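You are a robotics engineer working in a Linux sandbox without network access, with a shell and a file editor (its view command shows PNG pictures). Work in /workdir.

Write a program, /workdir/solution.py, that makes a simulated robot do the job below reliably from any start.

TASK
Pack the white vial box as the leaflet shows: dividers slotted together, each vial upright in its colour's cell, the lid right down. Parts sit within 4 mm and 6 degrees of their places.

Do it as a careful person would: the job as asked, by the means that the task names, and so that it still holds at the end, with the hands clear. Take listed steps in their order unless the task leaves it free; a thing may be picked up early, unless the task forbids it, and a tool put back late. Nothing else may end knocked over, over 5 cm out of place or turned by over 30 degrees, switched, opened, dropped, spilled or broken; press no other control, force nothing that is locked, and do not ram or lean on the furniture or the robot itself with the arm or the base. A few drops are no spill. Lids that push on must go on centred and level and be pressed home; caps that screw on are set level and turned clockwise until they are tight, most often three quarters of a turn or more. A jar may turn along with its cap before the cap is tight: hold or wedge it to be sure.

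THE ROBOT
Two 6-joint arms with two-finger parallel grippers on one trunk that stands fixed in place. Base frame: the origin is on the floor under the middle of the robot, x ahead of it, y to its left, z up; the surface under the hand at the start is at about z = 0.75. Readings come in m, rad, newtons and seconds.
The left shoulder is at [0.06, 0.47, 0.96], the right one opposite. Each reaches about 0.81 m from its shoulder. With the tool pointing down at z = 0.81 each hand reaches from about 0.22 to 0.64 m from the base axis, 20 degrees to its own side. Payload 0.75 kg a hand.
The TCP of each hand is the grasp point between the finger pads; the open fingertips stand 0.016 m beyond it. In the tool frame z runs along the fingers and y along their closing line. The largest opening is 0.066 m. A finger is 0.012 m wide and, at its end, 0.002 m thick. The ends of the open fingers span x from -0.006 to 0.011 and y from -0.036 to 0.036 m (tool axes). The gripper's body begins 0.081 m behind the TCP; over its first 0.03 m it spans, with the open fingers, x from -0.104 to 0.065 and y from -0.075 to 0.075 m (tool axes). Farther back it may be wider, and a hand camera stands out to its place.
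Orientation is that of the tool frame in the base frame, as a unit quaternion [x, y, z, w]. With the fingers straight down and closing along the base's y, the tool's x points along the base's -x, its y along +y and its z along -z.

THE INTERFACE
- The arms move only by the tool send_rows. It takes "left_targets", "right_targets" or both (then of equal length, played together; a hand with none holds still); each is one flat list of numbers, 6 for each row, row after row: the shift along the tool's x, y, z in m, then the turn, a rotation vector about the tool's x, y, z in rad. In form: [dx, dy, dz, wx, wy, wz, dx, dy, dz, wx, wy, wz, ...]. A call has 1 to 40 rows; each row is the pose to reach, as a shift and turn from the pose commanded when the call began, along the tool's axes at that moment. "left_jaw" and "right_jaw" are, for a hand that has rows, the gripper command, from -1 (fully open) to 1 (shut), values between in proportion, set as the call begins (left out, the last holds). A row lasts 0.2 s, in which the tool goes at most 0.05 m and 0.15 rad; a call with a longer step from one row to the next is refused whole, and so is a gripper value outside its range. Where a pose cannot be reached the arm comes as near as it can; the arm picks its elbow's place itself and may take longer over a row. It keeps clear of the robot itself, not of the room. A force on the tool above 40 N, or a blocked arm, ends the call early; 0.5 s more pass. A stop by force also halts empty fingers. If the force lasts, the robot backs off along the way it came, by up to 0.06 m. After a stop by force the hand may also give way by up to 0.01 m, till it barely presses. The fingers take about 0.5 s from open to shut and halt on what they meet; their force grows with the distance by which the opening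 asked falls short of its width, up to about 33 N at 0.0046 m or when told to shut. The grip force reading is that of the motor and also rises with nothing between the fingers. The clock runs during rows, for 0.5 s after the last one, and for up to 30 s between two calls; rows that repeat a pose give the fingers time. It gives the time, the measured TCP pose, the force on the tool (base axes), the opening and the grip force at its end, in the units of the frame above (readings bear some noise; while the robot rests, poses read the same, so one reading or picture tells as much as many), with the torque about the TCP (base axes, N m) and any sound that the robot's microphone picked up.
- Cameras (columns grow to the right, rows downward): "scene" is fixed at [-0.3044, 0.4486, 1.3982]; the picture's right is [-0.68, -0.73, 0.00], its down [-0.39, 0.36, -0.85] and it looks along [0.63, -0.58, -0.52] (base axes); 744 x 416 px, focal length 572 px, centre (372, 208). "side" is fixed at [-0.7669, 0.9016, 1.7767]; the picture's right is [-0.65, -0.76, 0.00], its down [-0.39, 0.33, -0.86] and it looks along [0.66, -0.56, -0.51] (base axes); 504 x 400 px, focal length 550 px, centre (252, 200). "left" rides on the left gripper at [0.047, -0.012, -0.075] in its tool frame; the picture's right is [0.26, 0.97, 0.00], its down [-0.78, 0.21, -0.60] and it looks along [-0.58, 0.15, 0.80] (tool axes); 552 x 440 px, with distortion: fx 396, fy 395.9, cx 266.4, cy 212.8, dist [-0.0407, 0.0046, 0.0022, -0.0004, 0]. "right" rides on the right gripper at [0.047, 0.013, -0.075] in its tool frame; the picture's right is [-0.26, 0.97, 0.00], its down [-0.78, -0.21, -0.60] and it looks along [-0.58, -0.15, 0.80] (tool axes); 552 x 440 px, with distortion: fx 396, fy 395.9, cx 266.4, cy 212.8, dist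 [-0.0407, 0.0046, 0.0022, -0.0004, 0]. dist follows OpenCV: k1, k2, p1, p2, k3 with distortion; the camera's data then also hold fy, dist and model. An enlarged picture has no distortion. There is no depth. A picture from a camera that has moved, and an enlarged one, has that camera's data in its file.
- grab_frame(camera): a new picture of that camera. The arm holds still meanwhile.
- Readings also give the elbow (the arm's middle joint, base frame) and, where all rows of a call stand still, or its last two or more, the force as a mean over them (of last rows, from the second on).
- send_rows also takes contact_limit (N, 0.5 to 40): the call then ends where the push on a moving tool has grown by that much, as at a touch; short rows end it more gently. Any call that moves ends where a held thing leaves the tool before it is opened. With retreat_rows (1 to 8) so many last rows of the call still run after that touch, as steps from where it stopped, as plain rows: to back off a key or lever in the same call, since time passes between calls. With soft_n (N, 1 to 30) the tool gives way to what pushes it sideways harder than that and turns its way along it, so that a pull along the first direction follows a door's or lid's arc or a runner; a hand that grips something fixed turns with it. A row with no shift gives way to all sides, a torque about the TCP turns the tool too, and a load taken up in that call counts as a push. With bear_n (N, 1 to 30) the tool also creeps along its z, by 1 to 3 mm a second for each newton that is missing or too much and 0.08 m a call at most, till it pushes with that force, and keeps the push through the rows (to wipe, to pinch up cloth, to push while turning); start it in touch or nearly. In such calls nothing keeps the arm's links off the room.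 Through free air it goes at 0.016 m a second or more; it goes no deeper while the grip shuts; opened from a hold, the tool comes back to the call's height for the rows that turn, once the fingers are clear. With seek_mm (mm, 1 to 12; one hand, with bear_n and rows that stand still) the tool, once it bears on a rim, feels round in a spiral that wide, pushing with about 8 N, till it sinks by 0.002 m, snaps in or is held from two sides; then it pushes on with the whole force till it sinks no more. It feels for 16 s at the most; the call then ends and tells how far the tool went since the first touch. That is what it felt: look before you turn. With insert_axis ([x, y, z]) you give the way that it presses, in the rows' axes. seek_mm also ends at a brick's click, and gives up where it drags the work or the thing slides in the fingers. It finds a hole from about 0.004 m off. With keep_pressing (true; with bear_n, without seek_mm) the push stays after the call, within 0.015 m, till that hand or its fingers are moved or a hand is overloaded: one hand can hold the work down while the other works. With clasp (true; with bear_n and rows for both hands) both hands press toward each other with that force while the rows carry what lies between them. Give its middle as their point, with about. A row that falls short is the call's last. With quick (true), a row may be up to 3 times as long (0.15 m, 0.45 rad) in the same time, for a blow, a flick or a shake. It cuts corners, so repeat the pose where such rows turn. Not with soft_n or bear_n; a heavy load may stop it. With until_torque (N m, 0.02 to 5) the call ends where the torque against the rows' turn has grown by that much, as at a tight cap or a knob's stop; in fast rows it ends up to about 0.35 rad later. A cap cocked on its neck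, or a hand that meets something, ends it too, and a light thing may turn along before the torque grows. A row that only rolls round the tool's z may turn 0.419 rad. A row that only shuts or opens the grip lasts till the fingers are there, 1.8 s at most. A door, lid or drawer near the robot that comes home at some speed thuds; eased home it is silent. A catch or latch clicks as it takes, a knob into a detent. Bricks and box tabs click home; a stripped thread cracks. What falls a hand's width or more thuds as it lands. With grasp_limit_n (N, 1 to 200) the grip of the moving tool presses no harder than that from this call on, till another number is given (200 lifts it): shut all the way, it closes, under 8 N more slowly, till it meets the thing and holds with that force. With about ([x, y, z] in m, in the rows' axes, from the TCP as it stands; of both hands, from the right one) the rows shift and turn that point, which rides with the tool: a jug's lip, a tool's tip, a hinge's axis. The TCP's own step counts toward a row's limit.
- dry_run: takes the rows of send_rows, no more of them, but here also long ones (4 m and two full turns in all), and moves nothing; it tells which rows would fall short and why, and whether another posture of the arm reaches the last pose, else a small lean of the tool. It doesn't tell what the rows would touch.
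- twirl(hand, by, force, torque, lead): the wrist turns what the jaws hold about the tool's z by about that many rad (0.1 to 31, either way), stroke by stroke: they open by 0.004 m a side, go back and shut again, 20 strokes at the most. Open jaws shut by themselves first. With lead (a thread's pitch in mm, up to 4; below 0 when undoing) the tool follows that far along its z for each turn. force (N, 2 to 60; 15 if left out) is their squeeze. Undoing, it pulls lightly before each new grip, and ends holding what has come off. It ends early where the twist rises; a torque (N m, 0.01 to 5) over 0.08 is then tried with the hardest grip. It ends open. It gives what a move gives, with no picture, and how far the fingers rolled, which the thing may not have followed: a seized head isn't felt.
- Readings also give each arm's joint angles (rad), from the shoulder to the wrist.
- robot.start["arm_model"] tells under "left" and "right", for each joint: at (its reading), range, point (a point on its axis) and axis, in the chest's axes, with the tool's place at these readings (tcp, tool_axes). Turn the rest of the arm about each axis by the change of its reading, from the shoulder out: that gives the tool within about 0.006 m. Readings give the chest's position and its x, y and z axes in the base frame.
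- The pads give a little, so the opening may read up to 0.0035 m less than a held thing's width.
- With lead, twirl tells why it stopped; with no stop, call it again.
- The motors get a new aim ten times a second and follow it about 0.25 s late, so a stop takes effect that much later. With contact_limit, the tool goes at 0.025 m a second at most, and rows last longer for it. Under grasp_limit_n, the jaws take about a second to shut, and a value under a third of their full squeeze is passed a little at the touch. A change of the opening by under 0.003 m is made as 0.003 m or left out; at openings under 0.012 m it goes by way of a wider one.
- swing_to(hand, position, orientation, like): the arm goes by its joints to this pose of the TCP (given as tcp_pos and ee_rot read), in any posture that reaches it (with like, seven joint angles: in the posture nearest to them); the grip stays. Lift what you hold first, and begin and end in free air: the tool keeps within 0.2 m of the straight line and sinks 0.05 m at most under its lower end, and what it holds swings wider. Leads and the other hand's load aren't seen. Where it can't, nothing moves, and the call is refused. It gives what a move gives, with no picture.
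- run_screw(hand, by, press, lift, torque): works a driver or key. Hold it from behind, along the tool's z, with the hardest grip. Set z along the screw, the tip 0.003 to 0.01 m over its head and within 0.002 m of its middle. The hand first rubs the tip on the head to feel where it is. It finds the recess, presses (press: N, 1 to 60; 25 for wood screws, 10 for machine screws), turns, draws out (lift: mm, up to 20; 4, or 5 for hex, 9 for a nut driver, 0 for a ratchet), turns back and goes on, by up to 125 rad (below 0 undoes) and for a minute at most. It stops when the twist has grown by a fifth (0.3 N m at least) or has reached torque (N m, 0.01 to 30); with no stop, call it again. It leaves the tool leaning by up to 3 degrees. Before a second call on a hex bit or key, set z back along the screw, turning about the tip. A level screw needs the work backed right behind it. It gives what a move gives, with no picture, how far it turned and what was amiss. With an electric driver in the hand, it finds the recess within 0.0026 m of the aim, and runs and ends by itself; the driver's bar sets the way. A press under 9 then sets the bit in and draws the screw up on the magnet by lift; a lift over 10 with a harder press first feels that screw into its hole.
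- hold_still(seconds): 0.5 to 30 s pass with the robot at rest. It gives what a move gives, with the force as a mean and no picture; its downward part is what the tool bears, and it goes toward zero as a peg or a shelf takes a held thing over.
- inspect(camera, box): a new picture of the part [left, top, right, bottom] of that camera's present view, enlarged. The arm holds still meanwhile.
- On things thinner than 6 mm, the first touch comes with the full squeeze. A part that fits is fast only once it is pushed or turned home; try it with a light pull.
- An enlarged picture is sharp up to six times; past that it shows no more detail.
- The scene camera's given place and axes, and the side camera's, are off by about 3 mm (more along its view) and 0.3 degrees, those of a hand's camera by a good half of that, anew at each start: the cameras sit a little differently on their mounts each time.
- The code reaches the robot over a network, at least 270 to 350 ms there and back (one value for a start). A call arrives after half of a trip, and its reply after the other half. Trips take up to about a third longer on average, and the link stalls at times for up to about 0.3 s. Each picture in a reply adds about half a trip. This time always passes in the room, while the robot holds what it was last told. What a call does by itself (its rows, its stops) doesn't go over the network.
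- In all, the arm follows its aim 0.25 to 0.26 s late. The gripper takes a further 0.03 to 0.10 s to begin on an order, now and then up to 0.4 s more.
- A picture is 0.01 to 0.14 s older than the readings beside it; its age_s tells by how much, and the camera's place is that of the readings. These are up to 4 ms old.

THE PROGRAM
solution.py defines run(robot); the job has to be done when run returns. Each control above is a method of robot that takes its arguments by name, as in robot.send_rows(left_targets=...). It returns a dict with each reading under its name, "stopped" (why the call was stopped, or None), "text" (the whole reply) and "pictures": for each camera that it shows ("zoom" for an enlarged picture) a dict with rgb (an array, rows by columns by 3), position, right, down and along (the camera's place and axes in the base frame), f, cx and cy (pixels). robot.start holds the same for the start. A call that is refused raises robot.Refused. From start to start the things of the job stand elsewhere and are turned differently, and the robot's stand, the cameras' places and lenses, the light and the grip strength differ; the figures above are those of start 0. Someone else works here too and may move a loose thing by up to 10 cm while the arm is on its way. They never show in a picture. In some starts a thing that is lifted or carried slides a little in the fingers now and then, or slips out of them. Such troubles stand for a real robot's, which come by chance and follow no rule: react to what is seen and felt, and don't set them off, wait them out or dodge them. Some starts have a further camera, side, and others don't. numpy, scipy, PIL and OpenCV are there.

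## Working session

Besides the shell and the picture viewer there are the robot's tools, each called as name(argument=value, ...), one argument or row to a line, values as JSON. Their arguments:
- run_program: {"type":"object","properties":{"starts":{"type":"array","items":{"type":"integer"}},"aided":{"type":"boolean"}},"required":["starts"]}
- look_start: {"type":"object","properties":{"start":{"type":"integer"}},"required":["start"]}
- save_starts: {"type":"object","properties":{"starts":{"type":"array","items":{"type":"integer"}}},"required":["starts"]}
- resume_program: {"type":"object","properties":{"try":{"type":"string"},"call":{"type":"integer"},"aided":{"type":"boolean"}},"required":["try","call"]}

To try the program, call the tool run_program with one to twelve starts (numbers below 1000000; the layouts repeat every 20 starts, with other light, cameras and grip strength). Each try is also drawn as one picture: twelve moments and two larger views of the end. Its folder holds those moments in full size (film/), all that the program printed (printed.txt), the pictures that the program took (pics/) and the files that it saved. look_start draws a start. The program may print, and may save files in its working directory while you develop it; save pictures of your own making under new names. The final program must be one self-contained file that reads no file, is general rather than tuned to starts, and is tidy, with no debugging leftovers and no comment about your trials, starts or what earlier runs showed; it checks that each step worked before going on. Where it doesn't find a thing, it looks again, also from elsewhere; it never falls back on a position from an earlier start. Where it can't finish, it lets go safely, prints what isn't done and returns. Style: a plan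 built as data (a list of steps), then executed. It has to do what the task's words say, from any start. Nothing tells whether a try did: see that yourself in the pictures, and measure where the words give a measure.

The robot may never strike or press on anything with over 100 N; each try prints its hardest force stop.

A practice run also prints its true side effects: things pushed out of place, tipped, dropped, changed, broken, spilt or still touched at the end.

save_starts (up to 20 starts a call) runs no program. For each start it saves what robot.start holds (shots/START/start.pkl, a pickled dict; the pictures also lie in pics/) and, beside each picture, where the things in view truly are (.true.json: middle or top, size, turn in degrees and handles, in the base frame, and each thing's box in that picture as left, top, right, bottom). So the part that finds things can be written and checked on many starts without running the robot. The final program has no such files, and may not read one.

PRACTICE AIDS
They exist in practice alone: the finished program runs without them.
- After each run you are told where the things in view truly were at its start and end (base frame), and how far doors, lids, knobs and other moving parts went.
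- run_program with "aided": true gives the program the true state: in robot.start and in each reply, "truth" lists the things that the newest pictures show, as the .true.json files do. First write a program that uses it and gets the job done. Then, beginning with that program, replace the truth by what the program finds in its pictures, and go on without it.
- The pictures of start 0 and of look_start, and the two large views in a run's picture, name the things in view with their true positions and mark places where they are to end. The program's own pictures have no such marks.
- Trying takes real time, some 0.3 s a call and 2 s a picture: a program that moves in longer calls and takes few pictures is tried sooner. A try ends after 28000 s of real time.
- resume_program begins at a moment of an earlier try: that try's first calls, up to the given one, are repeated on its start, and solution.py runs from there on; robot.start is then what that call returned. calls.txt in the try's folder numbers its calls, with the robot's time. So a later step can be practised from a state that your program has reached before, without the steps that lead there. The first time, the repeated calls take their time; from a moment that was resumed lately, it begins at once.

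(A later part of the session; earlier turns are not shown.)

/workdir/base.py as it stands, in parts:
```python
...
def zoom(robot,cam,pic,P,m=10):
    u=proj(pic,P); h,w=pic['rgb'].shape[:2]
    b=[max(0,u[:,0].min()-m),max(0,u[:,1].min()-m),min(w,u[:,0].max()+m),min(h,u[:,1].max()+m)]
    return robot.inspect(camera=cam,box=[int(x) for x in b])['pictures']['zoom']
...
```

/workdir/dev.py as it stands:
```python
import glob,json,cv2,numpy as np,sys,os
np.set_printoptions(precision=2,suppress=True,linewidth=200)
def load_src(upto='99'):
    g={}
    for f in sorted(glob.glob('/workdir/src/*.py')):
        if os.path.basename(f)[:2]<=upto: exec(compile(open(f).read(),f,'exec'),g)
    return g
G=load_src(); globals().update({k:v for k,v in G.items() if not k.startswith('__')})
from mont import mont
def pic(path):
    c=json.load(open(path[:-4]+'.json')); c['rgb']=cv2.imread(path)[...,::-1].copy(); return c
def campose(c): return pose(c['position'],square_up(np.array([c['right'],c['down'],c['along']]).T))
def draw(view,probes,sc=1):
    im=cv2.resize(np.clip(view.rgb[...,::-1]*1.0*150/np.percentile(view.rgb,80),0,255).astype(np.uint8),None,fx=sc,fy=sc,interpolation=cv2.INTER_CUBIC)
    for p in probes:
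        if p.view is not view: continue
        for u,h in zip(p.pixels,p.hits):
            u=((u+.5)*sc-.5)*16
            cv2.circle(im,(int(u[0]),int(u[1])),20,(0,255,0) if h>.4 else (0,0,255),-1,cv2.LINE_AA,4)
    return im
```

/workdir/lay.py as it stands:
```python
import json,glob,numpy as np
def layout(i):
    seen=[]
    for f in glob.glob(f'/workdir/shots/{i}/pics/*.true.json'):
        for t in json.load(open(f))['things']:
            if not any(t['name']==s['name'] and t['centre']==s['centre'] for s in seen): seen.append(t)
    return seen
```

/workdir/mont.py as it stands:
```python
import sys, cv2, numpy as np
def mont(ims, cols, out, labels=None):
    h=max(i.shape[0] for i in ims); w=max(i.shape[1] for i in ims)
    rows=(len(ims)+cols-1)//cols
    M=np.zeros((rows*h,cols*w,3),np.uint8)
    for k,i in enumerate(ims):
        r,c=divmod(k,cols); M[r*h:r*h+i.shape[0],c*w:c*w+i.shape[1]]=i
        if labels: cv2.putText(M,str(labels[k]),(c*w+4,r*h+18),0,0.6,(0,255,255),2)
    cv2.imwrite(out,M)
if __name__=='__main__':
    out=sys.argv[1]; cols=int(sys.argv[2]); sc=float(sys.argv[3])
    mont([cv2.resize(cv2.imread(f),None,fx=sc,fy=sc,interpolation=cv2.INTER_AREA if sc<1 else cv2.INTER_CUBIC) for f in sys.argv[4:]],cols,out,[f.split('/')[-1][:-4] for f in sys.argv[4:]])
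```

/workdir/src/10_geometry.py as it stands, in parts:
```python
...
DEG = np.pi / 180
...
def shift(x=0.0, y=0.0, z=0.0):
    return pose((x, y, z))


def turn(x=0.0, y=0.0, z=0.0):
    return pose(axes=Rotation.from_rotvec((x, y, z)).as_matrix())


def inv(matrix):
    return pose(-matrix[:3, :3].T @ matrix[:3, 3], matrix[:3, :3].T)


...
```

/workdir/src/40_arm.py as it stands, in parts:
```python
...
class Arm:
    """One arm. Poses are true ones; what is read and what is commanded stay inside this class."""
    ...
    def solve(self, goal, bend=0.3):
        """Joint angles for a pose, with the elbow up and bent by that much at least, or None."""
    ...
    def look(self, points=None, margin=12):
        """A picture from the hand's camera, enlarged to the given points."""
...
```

run_program(
  starts=[10,11,12,13,14,15,16,17,18,19],
  aided=true,
)

```text
start 10: the program ran to its end; ended at 47 s after 32 calls; force stops 0; side effects: none; picture: runs/016_start10/film.png
truly, at the start (base frame, m): white vial box middle [0.368, 0.0, 0.778], turned -108.0 degrees; long card divider middle [0.336, -0.219, 0.78], turned -85.0 degrees; short card divider middle [0.267, -0.18, 0.78], turned -85.0 degrees; short card divider middle [0.274, -0.245, 0.78], turned -85.0 degrees; white box lid middle [0.464, -0.231, 0.78], turned 33.0 degrees; red sealed vial middle [0.372, 0.265, 0.793], turned -90.0 degrees; red sealed vial middle [0.308, 0.215, 0.793], turned -90.0 degrees; yellow sealed vial middle [0.308, 0.315, 0.793], turned -90.0 degrees; yellow sealed vial middle [0.372, 0.165, 0.793], turned -90.0 degrees; green sealed vial middle [0.279, 0.109, 0.789], turned -152.0 degrees; green sealed vial middle [0.369, 0.354, 0.789], turned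 104.0 degrees; blue sealed vial middle [0.372, 0.215, 0.793], turned -90.0 degrees; blue sealed vial middle [0.308, 0.265, 0.793], turned -90.0 degrees; divider holder middle [0.348, -0.238, 0.759], turned -85.0 degrees; vial cap middle [0.554, -0.093, 0.782], turned -90.0 degrees; vial cap middle [0.554, -0.05, 0.782], turned -90.0 degrees
truly, at the end (base frame, m): white vial box middle [0.368, 0.0, 0.778], turned -108.0 degrees; long card divider middle [0.336, -0.219, 0.78], turned -85.0 degrees; short card divider middle [0.267, -0.18, 0.78], turned -85.0 degrees; short card divider middle [0.274, -0.245, 0.78], turned -85.0 degrees; short card divider middle [0.28, -0.311, 0.78], turned -85.0 degrees; white box lid middle [0.464, -0.231, 0.78], turned 33.0 degrees; red sealed vial middle [0.372, 0.265, 0.793], turned -90.0 degrees; red sealed vial middle [0.308, 0.215, 0.793], turned -90.0 degrees; yellow sealed vial middle [0.308, 0.315, 0.793], turned -90.0 degrees; yellow sealed vial middle [0.372, 0.165, 0.793], turned -90.0 degrees; green sealed vial middle [0.279, 0.109, 0.789], turned -152.0 degrees; green sealed vial middle [0.369, 0.354, 0.789], turned 104.0 degrees; blue sealed vial middle [0.372, 0.215, 0.793], turned -90.0 degrees; blue sealed vial middle [0.308, 0.265, 0.793], turned -90.0 degrees; vial stand middle [0.34, 0.24, 0.761], turned -90.0 degrees; vial box leaflet middle [0.599, 0.244, 0.883], turned -100.0 degrees

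start 11: the program ran to its end; ended at 45 s after 32 calls; force stops 0; side effects: none; picture: runs/016_start11/film.png
truly, at the start (base frame, m): white vial box middle [0.471, -0.011, 0.778], turned -96.0 degrees; long card divider middle [0.414, -0.227, 0.78], turned -98.0 degrees; short card divider middle [0.357, -0.172, 0.78], turned -98.0 degrees; short card divider middle [0.347, -0.237, 0.78], turned -98.0 degrees; short card divider middle [0.338, -0.302, 0.78], turned -98.0 degrees; white box lid middle [0.547, -0.18, 0.779], turned 35.0 degrees; red sealed vial middle [0.472, 0.265, 0.793], turned -90.0 degrees; red sealed vial middle [0.408, 0.215, 0.793], turned -90.0 degrees; yellow sealed vial middle [0.408, 0.315, 0.793], turned -90.0 degrees; yellow sealed vial middle [0.472, 0.165, 0.793], turned -90.0 degrees; green sealed vial middle [0.436, 0.124, 0.789], turned -113.0 degrees; green sealed vial middle [0.475, 0.44, 0.789], turned 3.0 degrees; blue sealed vial middle [0.472, 0.215, 0.793], turned -90.0 degrees; blue sealed vial middle [0.408, 0.265, 0.793], turned -90.0 degrees; divider holder middle [0.421, -0.248, 0.759], turned -98.0 degrees; vial stand middle [0.44, 0.24, 0.761], turned -90.0 degrees
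truly, at the end (base frame, m): white vial box middle [0.471, -0.011, 0.778], turned -96.0 degrees; long card divider middle [0.414, -0.227, 0.78], turned -98.0 degrees; short card divider middle [0.357, -0.172, 0.78], turned -98.0 degrees; short card divider middle [0.347, -0.237, 0.78], turned -98.0 degrees; short card divider middle [0.338, -0.302, 0.78], turned -98.0 degrees; white box lid middle [0.547, -0.18, 0.779], turned 35.0 degrees; red sealed vial middle [0.472, 0.265, 0.793], turned -90.0 degrees; red sealed vial middle [0.408, 0.215, 0.793], turned -90.0 degrees; yellow sealed vial middle [0.408, 0.315, 0.793], turned -90.0 degrees; yellow sealed vial middle [0.472, 0.165, 0.793], turned -90.0 degrees; green sealed vial middle [0.436, 0.124, 0.789], turned -113.0 degrees; green sealed vial middle [0.475, 0.44, 0.789], turned 3.0 degrees; blue sealed vial middle [0.472, 0.215, 0.793], turned -90.0 degrees; blue sealed vial middle [0.408, 0.265, 0.793], turned -90.0 degrees; vial stand middle [0.44, 0.24, 0.761], turned -90.0 degrees; vial box leaflet middle [0.661, 0.227, 0.883], turned -101.0 degrees

start 12: the program ran to its end; ended at 50 s after 32 calls; force stops 0; side effects: none; picture: runs/016_start12/film.png
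truly, at the start (base frame, m): white vial box middle [0.419, -0.063, 0.778], turned -95.0 degrees; long card divider middle [0.383, -0.265, 0.78], turned -92.0 degrees; short card divider middle [0.319, -0.217, 0.78], turned -92.0 degrees; short card divider middle [0.317, -0.283, 0.78], turned -92.0 degrees; short card divider middle [0.315, -0.349, 0.78], turned -92.0 degrees; white box lid middle [0.531, -0.299, 0.779], turned -107.0 degrees; red sealed vial middle [0.422, 0.215, 0.793], turned -90.0 degrees; red sealed vial middle [0.358, 0.165, 0.793], turned -90.0 degrees; yellow sealed vial middle [0.358, 0.265, 0.793], turned -90.0 degrees; yellow sealed vial middle [0.413, 0.059, 0.789], turned 67.0 degrees; green sealed vial middle [0.235, -0.028, 0.789], turned -139.0 degrees; green sealed vial middle [0.422, 0.265, 0.793], turned -90.0 degrees; blue sealed vial middle [0.422, 0.165, 0.793], turned -90.0 degrees; blue sealed vial middle [0.358, 0.215, 0.793], turned -90.0 degrees; divider holder middle [0.392, -0.285, 0.759], turned -92.0 degrees; headspace cap middle [0.605, -0.26, 0.821], turned -90.0 degrees
truly, at the end (base frame, m): white vial box middle [0.419, -0.063, 0.778], turned -95.0 degrees; long card divider middle [0.383, -0.265, 0.78], turned -92.0 degrees; short card divider middle [0.319, -0.217, 0.78], turned -92.0 degrees; short card divider middle [0.317, -0.283, 0.78], turned -92.0 degrees; short card divider middle [0.315, -0.349, 0.78], turned -92.0 degrees; white box lid middle [0.531, -0.299, 0.779], turned -107.0 degrees; red sealed vial middle [0.422, 0.215, 0.793], turned -90.0 degrees; red sealed vial middle [0.358, 0.165, 0.793], turned -90.0 degrees; yellow sealed vial middle [0.358, 0.265, 0.793], turned -90.0 degrees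; yellow sealed vial middle [0.413, 0.059, 0.789], turned 67.0 degrees; green sealed vial middle [0.235, -0.028, 0.789], turned -139.0 degrees; green sealed vial middle [0.422, 0.265, 0.793], turned -90.0 degrees; blue sealed vial middle [0.422, 0.165, 0.793], turned -90.0 degrees; blue sealed vial middle [0.358, 0.215, 0.793], turned -90.0 degrees; vial box leaflet middle [0.611, 0.232, 0.883], turned -90.0 degrees; vial stand middle [0.39, 0.19, 0.761], turned -90.0 degrees

start 13: the program ran to its end; ended at 43 s after 32 calls; force stops 0; side effects: none; picture: runs/016_start13/film.png
truly, at the start (base frame, m): white vial box middle [0.416, -0.093, 0.778], turned -84.0 degrees; long card divider middle [0.365, -0.322, 0.78], turned -84.0 degrees; short card divider middle [0.296, -0.283, 0.78], turned -84.0 degrees; short card divider middle [0.303, -0.348, 0.78], turned -84.0 degrees; short card divider middle [0.31, -0.414, 0.78], turned -84.0 degrees; white box lid middle [0.506, -0.373, 0.779], turned 118.0 degrees; red sealed vial middle [0.422, 0.165, 0.793], turned -90.0 degrees; red sealed vial middle [0.358, 0.115, 0.793], turned -90.0 degrees; yellow sealed vial middle [0.358, 0.215, 0.793], turned -90.0 degrees; yellow sealed vial middle [0.422, 0.065, 0.793], turned -90.0 degrees; green sealed vial middle [0.317, -0.092, 0.789], turned 111.0 degrees; green sealed vial middle [0.422, 0.215, 0.793], turned -90.0 degrees; blue sealed vial middle [0.422, 0.115, 0.793], turned -90.0 degrees; blue sealed vial middle [0.358, 0.165, 0.793], turned -90.0 degrees; vial stand middle [0.39, 0.14, 0.761], turned -90.0 degrees; vial box leaflet middle [0.613, 0.178, 0.883], turned -91.0 degrees
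truly, at the end (base frame, m): white vial box middle [0.416, -0.093, 0.778], turned -84.0 degrees; long card divider middle [0.365, -0.322, 0.78], turned -84.0 degrees; short card divider middle [0.296, -0.283, 0.78], turned -84.0 degrees; short card divider middle [0.303, -0.348, 0.78], turned -84.0 degrees; short card divider middle [0.31, -0.414, 0.78], turned -84.0 degrees; white box lid middle [0.506, -0.373, 0.779], turned 118.0 degrees; red sealed vial middle [0.422, 0.165, 0.793], turned -90.0 degrees; red sealed vial middle [0.358, 0.115, 0.793], turned -90.0 degrees; yellow sealed vial middle [0.358, 0.215, 0.793], turned -90.0 degrees; yellow sealed vial middle [0.422, 0.065, 0.793], turned -90.0 degrees; green sealed vial middle [0.317, -0.092, 0.789], turned 111.0 degrees; green sealed vial middle [0.422, 0.215, 0.793], turned -90.0 degrees; blue sealed vial middle [0.422, 0.115, 0.793], turned -90.0 degrees; blue sealed vial middle [0.358, 0.165, 0.793], turned -90.0 degrees; vial stand middle [0.39, 0.14, 0.761], turned -90.0 degrees; vial box leaflet middle [0.613, 0.178, 0.883], turned -91.0 degrees

start 14: the program ran to its end; ended at 48 s after 32 calls; force stops 0; side effects: none; picture: runs/016_start14/film.png
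truly, at the start (base frame, m): white vial box middle [0.37, -0.1, 0.778], turned -90.0 degrees; long card divider middle [0.313, -0.325, 0.78], turned -90.0 degrees; short card divider middle [0.248, -0.278, 0.78], turned -90.0 degrees; short card divider middle [0.248, -0.344, 0.78], turned -90.0 degrees; short card divider middle [0.248, -0.41, 0.78], turned -90.0 degrees; white box lid middle [0.449, -0.349, 0.78], turned 143.0 degrees; red sealed vial middle [0.372, 0.165, 0.793], turned -90.0 degrees; red sealed vial middle [0.308, 0.115, 0.793], turned -90.0 degrees; yellow sealed vial middle [0.308, 0.215, 0.793], turned -90.0 degrees; yellow sealed vial middle [0.372, 0.065, 0.793], turned -90.0 degrees; green sealed vial middle [0.295, -0.105, 0.789], turned -141.0 degrees; green sealed vial middle [0.354, 0.254, 0.789], turned -146.0 degrees; blue sealed vial middle [0.372, 0.115, 0.793], turned -90.0 degrees; blue sealed vial middle [0.308, 0.165, 0.793], turned -90.0 degrees; vial stand middle [0.34, 0.14, 0.761], turned -90.0 degrees; vial box leaflet middle [0.606, 0.147, 0.883], turned -94.0 degrees
truly, at the end (base frame, m): white vial box middle [0.37, -0.1, 0.778], turned -90.0 degrees; long card divider middle [0.313, -0.325, 0.78], turned -90.0 degrees; short card divider middle [0.248, -0.278, 0.78], turned -90.0 degrees; short card divider middle [0.248, -0.344, 0.78], turned -90.0 degrees; short card divider middle [0.248, -0.41, 0.78], turned -90.0 degrees; white box lid middle [0.449, -0.349, 0.78], turned 143.0 degrees; red sealed vial middle [0.372, 0.165, 0.793], turned -90.0 degrees; red sealed vial middle [0.308, 0.115, 0.793], turned -90.0 degrees; yellow sealed vial middle [0.308, 0.215, 0.793], turned -90.0 degrees; yellow sealed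 vial middle [0.372, 0.065, 0.793], turned -90.0 degrees; green sealed vial middle [0.295, -0.105, 0.789], turned -141.0 degrees; green sealed vial middle [0.354, 0.254, 0.789], turned -146.0 degrees; blue sealed vial middle [0.372, 0.115, 0.793], turned -90.0 degrees; blue sealed vial middle [0.308, 0.165, 0.793], turned -90.0 degrees; vial stand middle [0.34, 0.14, 0.761], turned -90.0 degrees; vial box leaflet middle [0.606, 0.147, 0.883], turned -94.0 degrees

start 15: the program ran to its end; ended at 48 s after 32 calls; force stops 0; side effects: none; picture: runs/016_start15/film.png
truly, at the start (base frame, m): white vial box middle [0.367, -0.175, 0.778], turned -66.0 degrees; long card divider middle [0.318, -0.361, 0.78], turned -94.0 degrees; short card divider middle [0.257, -0.311, 0.78], turned -94.0 degrees; short card divider middle [0.252, -0.377, 0.78], turned -94.0 degrees; short card divider middle [0.248, -0.443, 0.78], turned -94.0 degrees; white box lid middle [0.431, -0.346, 0.78], turned 48.0 degrees; red sealed vial middle [0.372, 0.115, 0.793], turned -90.0 degrees; red sealed vial middle [0.308, 0.065, 0.793], turned -90.0 degrees; yellow sealed vial middle [0.308, 0.165, 0.793], turned -90.0 degrees; yellow sealed vial middle [0.372, 0.015, 0.793], turned -90.0 degrees; green sealed vial middle [0.308, 0.015, 0.793], turned -90.0 degrees; green sealed vial middle [0.372, 0.165, 0.793], turned -90.0 degrees; blue sealed vial middle [0.372, 0.065, 0.793], turned -90.0 degrees; blue sealed vial middle [0.308, 0.115, 0.793], turned -90.0 degrees; vial stand middle [0.34, 0.09, 0.761], turned -90.0 degrees; headspace cap middle [0.555, -0.36, 0.821], turned -90.0 degrees
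truly, at the end (base frame, m): white vial box middle [0.367, -0.175, 0.778], turned -66.0 degrees; long card divider middle [0.318, -0.361, 0.78], turned -94.0 degrees; short card divider middle [0.257, -0.311, 0.78], turned -94.0 degrees; short card divider middle [0.252, -0.377, 0.78], turned -94.0 degrees; short card divider middle [0.248, -0.443, 0.78], turned -94.0 degrees; white box lid middle [0.431, -0.346, 0.78], turned 48.0 degrees; red sealed vial middle [0.372, 0.115, 0.793], turned -90.0 degrees; red sealed vial middle [0.308, 0.065, 0.793], turned -90.0 degrees; yellow sealed vial middle [0.308, 0.165, 0.793], turned -90.0 degrees; yellow sealed vial middle [0.372, 0.015, 0.793], turned -90.0 degrees; green sealed vial middle [0.308, 0.015, 0.793], turned -90.0 degrees; green sealed vial middle [0.372, 0.165, 0.793], turned -90.0 degrees; blue sealed vial middle [0.372, 0.065, 0.793], turned -90.0 degrees; blue sealed vial middle [0.308, 0.115, 0.793], turned -90.0 degrees; vial stand middle [0.34, 0.09, 0.761], turned -90.0 degrees; vial box leaflet middle [0.577, 0.092, 0.883], turned -101.0 degrees

start 16: the program ran to its end; ended at 47 s after 32 calls; force stops 0; side effects: none; picture: runs/016_start16/film.png
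truly, at the start (base frame, m): white vial box middle [0.369, -0.025, 0.778], turned -75.0 degrees; long card divider middle [0.308, -0.22, 0.78], turned -97.0 degrees; short card divider middle [0.249, -0.167, 0.78], turned -97.0 degrees; short card divider middle [0.241, -0.233, 0.78], turned -97.0 degrees; short card divider middle [0.233, -0.298, 0.78], turned -97.0 degrees; white box lid middle [0.434, -0.291, 0.779], turned 98.0 degrees; red sealed vial middle [0.372, 0.265, 0.793], turned -90.0 degrees; red sealed vial middle [0.308, 0.215, 0.793], turned -90.0 degrees; yellow sealed vial middle [0.308, 0.315, 0.793], turned -90.0 degrees; yellow sealed vial middle [0.372, 0.165, 0.793], turned -90.0 degrees; green sealed vial middle [0.229, 0.015, 0.789], turned 134.0 degrees; green sealed vial middle [0.348, 0.381, 0.789], turned 130.0 degrees; blue sealed vial middle [0.372, 0.215, 0.793], turned -90.0 degrees; blue sealed vial middle [0.308, 0.265, 0.793], turned -90.0 degrees; vial box leaflet middle [0.573, 0.285, 0.883], turned -81.0 degrees; divider holder middle [0.316, -0.241, 0.759], turned -97.0 degrees
truly, at the end (base frame, m): white vial box middle [0.369, -0.025, 0.778], turned -75.0 degrees; long card divider middle [0.308, -0.22, 0.78], turned -97.0 degrees; short card divider middle [0.249, -0.167, 0.78], turned -97.0 degrees; short card divider middle [0.241, -0.233, 0.78], turned -97.0 degrees; short card divider middle [0.233, -0.298, 0.78], turned -97.0 degrees; white box lid middle [0.434, -0.291, 0.779], turned 98.0 degrees; red sealed vial middle [0.372, 0.265, 0.793], turned -90.0 degrees; red sealed vial middle [0.308, 0.215, 0.793], turned -90.0 degrees; yellow sealed vial middle [0.308, 0.315, 0.793], turned -90.0 degrees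; yellow sealed vial middle [0.372, 0.165, 0.793], turned -90.0 degrees; green sealed vial middle [0.229, 0.015, 0.789], turned 134.0 degrees; green sealed vial middle [0.348, 0.381, 0.789], turned 130.0 degrees; blue sealed vial middle [0.372, 0.215, 0.793], turned -90.0 degrees; blue sealed vial middle [0.308, 0.265, 0.793], turned -90.0 degrees; vial box leaflet middle [0.573, 0.285, 0.883], turned -81.0 degrees; vial stand middle [0.34, 0.24, 0.761], turned -90.0 degrees

start 17: the program ran to its end; ended at 50 s after 32 calls; force stops 0; side effects: none; picture: runs/016_start17/film.png
truly, at the start (base frame, m): white vial box middle [0.418, -0.049, 0.778], turned -86.0 degrees; long card divider middle [0.356, -0.273, 0.78], turned -104.0 degrees; short card divider middle [0.304, -0.213, 0.78], turned -104.0 degrees; short card divider middle [0.288, -0.277, 0.78], turned -104.0 degrees; short card divider middle [0.272, -0.341, 0.78], turned -104.0 degrees; white box lid middle [0.48, -0.353, 0.779], turned 69.0 degrees; red sealed vial middle [0.422, 0.215, 0.793], turned -90.0 degrees; red sealed vial middle [0.358, 0.165, 0.793], turned -90.0 degrees; yellow sealed vial middle [0.358, 0.265, 0.793], turned -90.0 degrees; yellow sealed vial middle [0.422, 0.115, 0.793], turned -90.0 degrees; green sealed vial middle [0.359, 0.055, 0.789], turned 33.0 degrees; green sealed vial middle [0.422, 0.265, 0.793], turned -90.0 degrees; blue sealed vial middle [0.422, 0.165, 0.793], turned -90.0 degrees; blue sealed vial middle [0.358, 0.215, 0.793], turned -90.0 degrees; vial stand middle [0.39, 0.19, 0.761], turned -90.0 degrees; vial box leaflet middle [0.64, 0.208, 0.883], turned -83.0 degrees
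truly, at the end (base frame, m): white vial box middle [0.418, -0.049, 0.778], turned -86.0 degrees; long card divider middle [0.356, -0.273, 0.78], turned -104.0 degrees; short card divider middle [0.304, -0.213, 0.78], turned -104.0 degrees; short card divider middle [0.288, -0.277, 0.78], turned -104.0 degrees; short card divider middle [0.272, -0.341, 0.78], turned -104.0 degrees; white box lid middle [0.48, -0.353, 0.779], turned 69.0 degrees; red sealed vial middle [0.422, 0.215, 0.793], turned -90.0 degrees; red sealed vial middle [0.358, 0.165, 0.793], turned -90.0 degrees; yellow sealed vial middle [0.358, 0.265, 0.793], turned -90.0 degrees; yellow sealed vial middle [0.422, 0.115, 0.793], turned -90.0 degrees; green sealed vial middle [0.359, 0.055, 0.789], turned 33.0 degrees; green sealed vial middle [0.422, 0.265, 0.793], turned -90.0 degrees; blue sealed vial middle [0.422, 0.165, 0.793], turned -90.0 degrees; blue sealed vial middle [0.358, 0.215, 0.793], turned -90.0 degrees; vial stand middle [0.39, 0.19, 0.761], turned -90.0 degrees; vial box leaflet middle [0.64, 0.208, 0.883], turned -83.0 degrees

start 18: the program ran to its end; ended at 45 s after 32 calls; force stops 0; side effects: none; picture: runs/016_start18/film.png
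truly, at the start (base frame, m): white vial box middle [0.367, -0.148, 0.778], turned -91.0 degrees; long card divider middle [0.304, -0.363, 0.78], turned -85.0 degrees; short card divider middle [0.235, -0.322, 0.78], turned -85.0 degrees; short card divider middle [0.241, -0.388, 0.78], turned -85.0 degrees; short card divider middle [0.247, -0.454, 0.78], turned -85.0 degrees; white box lid middle [0.405, -0.352, 0.78], turned -156.0 degrees; red sealed vial middle [0.371, 0.107, 0.793], turned -92.0 degrees; red sealed vial middle [0.305, 0.059, 0.793], turned -92.0 degrees; yellow sealed vial middle [0.309, 0.159, 0.793], turned -92.0 degrees; yellow sealed vial middle [0.368, 0.007, 0.793], turned -92.0 degrees; green sealed vial middle [0.304, -0.054, 0.789], turned 56.0 degrees; green sealed vial middle [0.373, 0.225, 0.789], turned 154.0 degrees; blue sealed vial middle [0.369, 0.057, 0.793], turned -92.0 degrees; blue sealed vial middle [0.307, 0.109, 0.793], turned -92.0 degrees; divider holder middle [0.316, -0.382, 0.759], turned -85.0 degrees; vial stand middle [0.338, 0.083, 0.761], turned -92.0 degrees
truly, at the end (base frame, m): white vial box middle [0.367, -0.148, 0.778], turned -91.0 degrees; long card divider middle [0.304, -0.363, 0.78], turned -85.0 degrees; short card divider middle [0.235, -0.322, 0.78], turned -85.0 degrees; short card divider middle [0.241, -0.388, 0.78], turned -85.0 degrees; short card divider middle [0.247, -0.454, 0.78], turned -85.0 degrees; white box lid middle [0.405, -0.352, 0.78], turned -156.0 degrees; red sealed vial middle [0.371, 0.107, 0.793], turned -92.0 degrees; red sealed vial middle [0.305, 0.059, 0.793], turned -92.0 degrees; yellow sealed vial middle [0.309, 0.159, 0.793], turned -92.0 degrees;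 yellow sealed vial middle [0.368, 0.007, 0.793], turned -92.0 degrees; green sealed vial middle [0.304, -0.054, 0.789], turned 56.0 degrees; green sealed vial middle [0.373, 0.225, 0.789], turned 154.0 degrees; blue sealed vial middle [0.369, 0.057, 0.793], turned -92.0 degrees; blue sealed vial middle [0.307, 0.109, 0.793], turned -92.0 degrees; vial stand middle [0.338, 0.083, 0.761], turned -92.0 degrees; vial box leaflet middle [0.601, 0.133, 0.883], turned -100.0 degrees

start 19: the program ran to its end; ended at 49 s after 32 calls; force stops 0; side effects: none; picture: runs/016_start19/film.png
truly, at the start (base frame, m): white vial box middle [0.375, -0.097, 0.778], turned -80.0 degrees; long card divider middle [0.308, -0.313, 0.78], turned -95.0 degrees; short card divider middle [0.247, -0.261, 0.78], turned -95.0 degrees; short card divider middle [0.241, -0.327, 0.78], turned -95.0 degrees; short card divider middle [0.235, -0.392, 0.78], turned -95.0 degrees; white box lid middle [0.426, -0.298, 0.78], turned 97.0 degrees; red sealed vial middle [0.372, 0.165, 0.793], turned -90.0 degrees; red sealed vial middle [0.308, 0.115, 0.793], turned -90.0 degrees; yellow sealed vial middle [0.308, 0.215, 0.793], turned -90.0 degrees; yellow sealed vial middle [0.372, 0.065, 0.793], turned -90.0 degrees; green sealed vial middle [0.301, -0.094, 0.761], turned 98.0 degrees; green sealed vial middle [0.345, 0.252, 0.789], turned -84.0 degrees; blue sealed vial middle [0.372, 0.115, 0.793], turned -90.0 degrees; blue sealed vial middle [0.308, 0.165, 0.793], turned -90.0 degrees; vial stand middle [0.34, 0.14, 0.761], turned -90.0 degrees; headspace cap middle [0.555, -0.31, 0.821], turned -90.0 degrees
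truly, at the end (base frame, m): white vial box middle [0.375, -0.097, 0.778], turned -80.0 degrees; long card divider middle [0.308, -0.313, 0.78], turned -95.0 degrees; short card divider middle [0.247, -0.261, 0.78], turned -95.0 degrees; short card divider middle [0.241, -0.327, 0.78], turned -95.0 degrees; short card divider middle [0.235, -0.392, 0.78], turned -95.0 degrees; white box lid middle [0.426, -0.298, 0.78], turned 97.0 degrees; red sealed vial middle [0.372, 0.165, 0.793], turned -90.0 degrees; red sealed vial middle [0.308, 0.115, 0.793], turned -90.0 degrees; yellow sealed vial middle [0.308, 0.215, 0.793], turned -90.0 degrees; yellow sealed vial middle [0.372, 0.065, 0.793], turned -90.0 degrees; green sealed vial middle [0.301, -0.094, 0.761], turned 98.0 degrees; green sealed vial middle [0.345, 0.252, 0.789], turned -84.0 degrees; blue sealed vial middle [0.372, 0.115, 0.793], turned -90.0 degrees; blue sealed vial middle [0.308, 0.165, 0.793], turned -90.0 degrees; vial stand middle [0.34, 0.14, 0.761], turned -90.0 degrees; vial box leaflet middle [0.588, 0.139, 0.883], turned -85.0 degrees
```

```bash
cd /workdir && cat > rep.py <<'EOF'
# offline replay of survey data (runs 015/016) + truth
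from dev import *
import pickle,glob
from lay import layout
STANDS={2:(.34,.09),10:(.34,.24),12:(.39,.19),16:(.34,.24)}
def truth(i):
    L=layout(i); T={}
    def P(t,z): return shift(*t['centre'][:2],z)@turn(z=t['yaw']*DEG)
    for t in L:
        n=t['name']
        if n=='white vial box': T['box']=P(t,.75)
        if n.startswith('long'): T['long']=P(t,.755); T['holder']=P(t,.75)@shift(.02,.01)
        if n=='white box lid': T['lid']=P(t,t['centre'][2]-.0255); T['lidtilt']=t['tilt']
        if n=='vial stand': T['stand']=P(t,.75)
        if 'sealed' in n: T.setdefault('vials',[]).append((n.split()[0],np.array(t['centre'])))
    if 'stand' not in T: T['stand']=shift(*STANDS[i],.75)@turn(z=-np.pi/2)
    return T
class Replay:
    def __init__(s,i):
        s.start=pickle.load(open(f'/workdir/shots/{i}/start.pkl','rb'))
        s.files=sorted(glob.glob(f'/workdir/runs/01[56]_start{i}/pics/*zoom.png')); s.k=0
    def inspect(s,camera,box):
        s.k+=1; return {'pictures':{'zoom':pic(s.files[s.k-1])}}
ORDER='LRRRRRRRRLLLLLLL'
def views(i,arms=None):
    r=Replay(i); A={'L':Arm(r,'left'),'R':Arm(r,'right')}; V=[]
    for a in A.values():
        if hasattr(a,'find_fingers'): a.find_fingers()
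    for h,f in zip(ORDER,r.files):
        a=A[h]; q=a.solve(campose(pic(f))@inv(a.given_mount),0.0)
        if q is not None: a.joints=q
        V.append(a.look())
    return A,V
EOF
python3 mont.py v/a.png 4 0.7 $(ls runs/015_start5/pics/*zoom.png)
```

```text
(no output)
```

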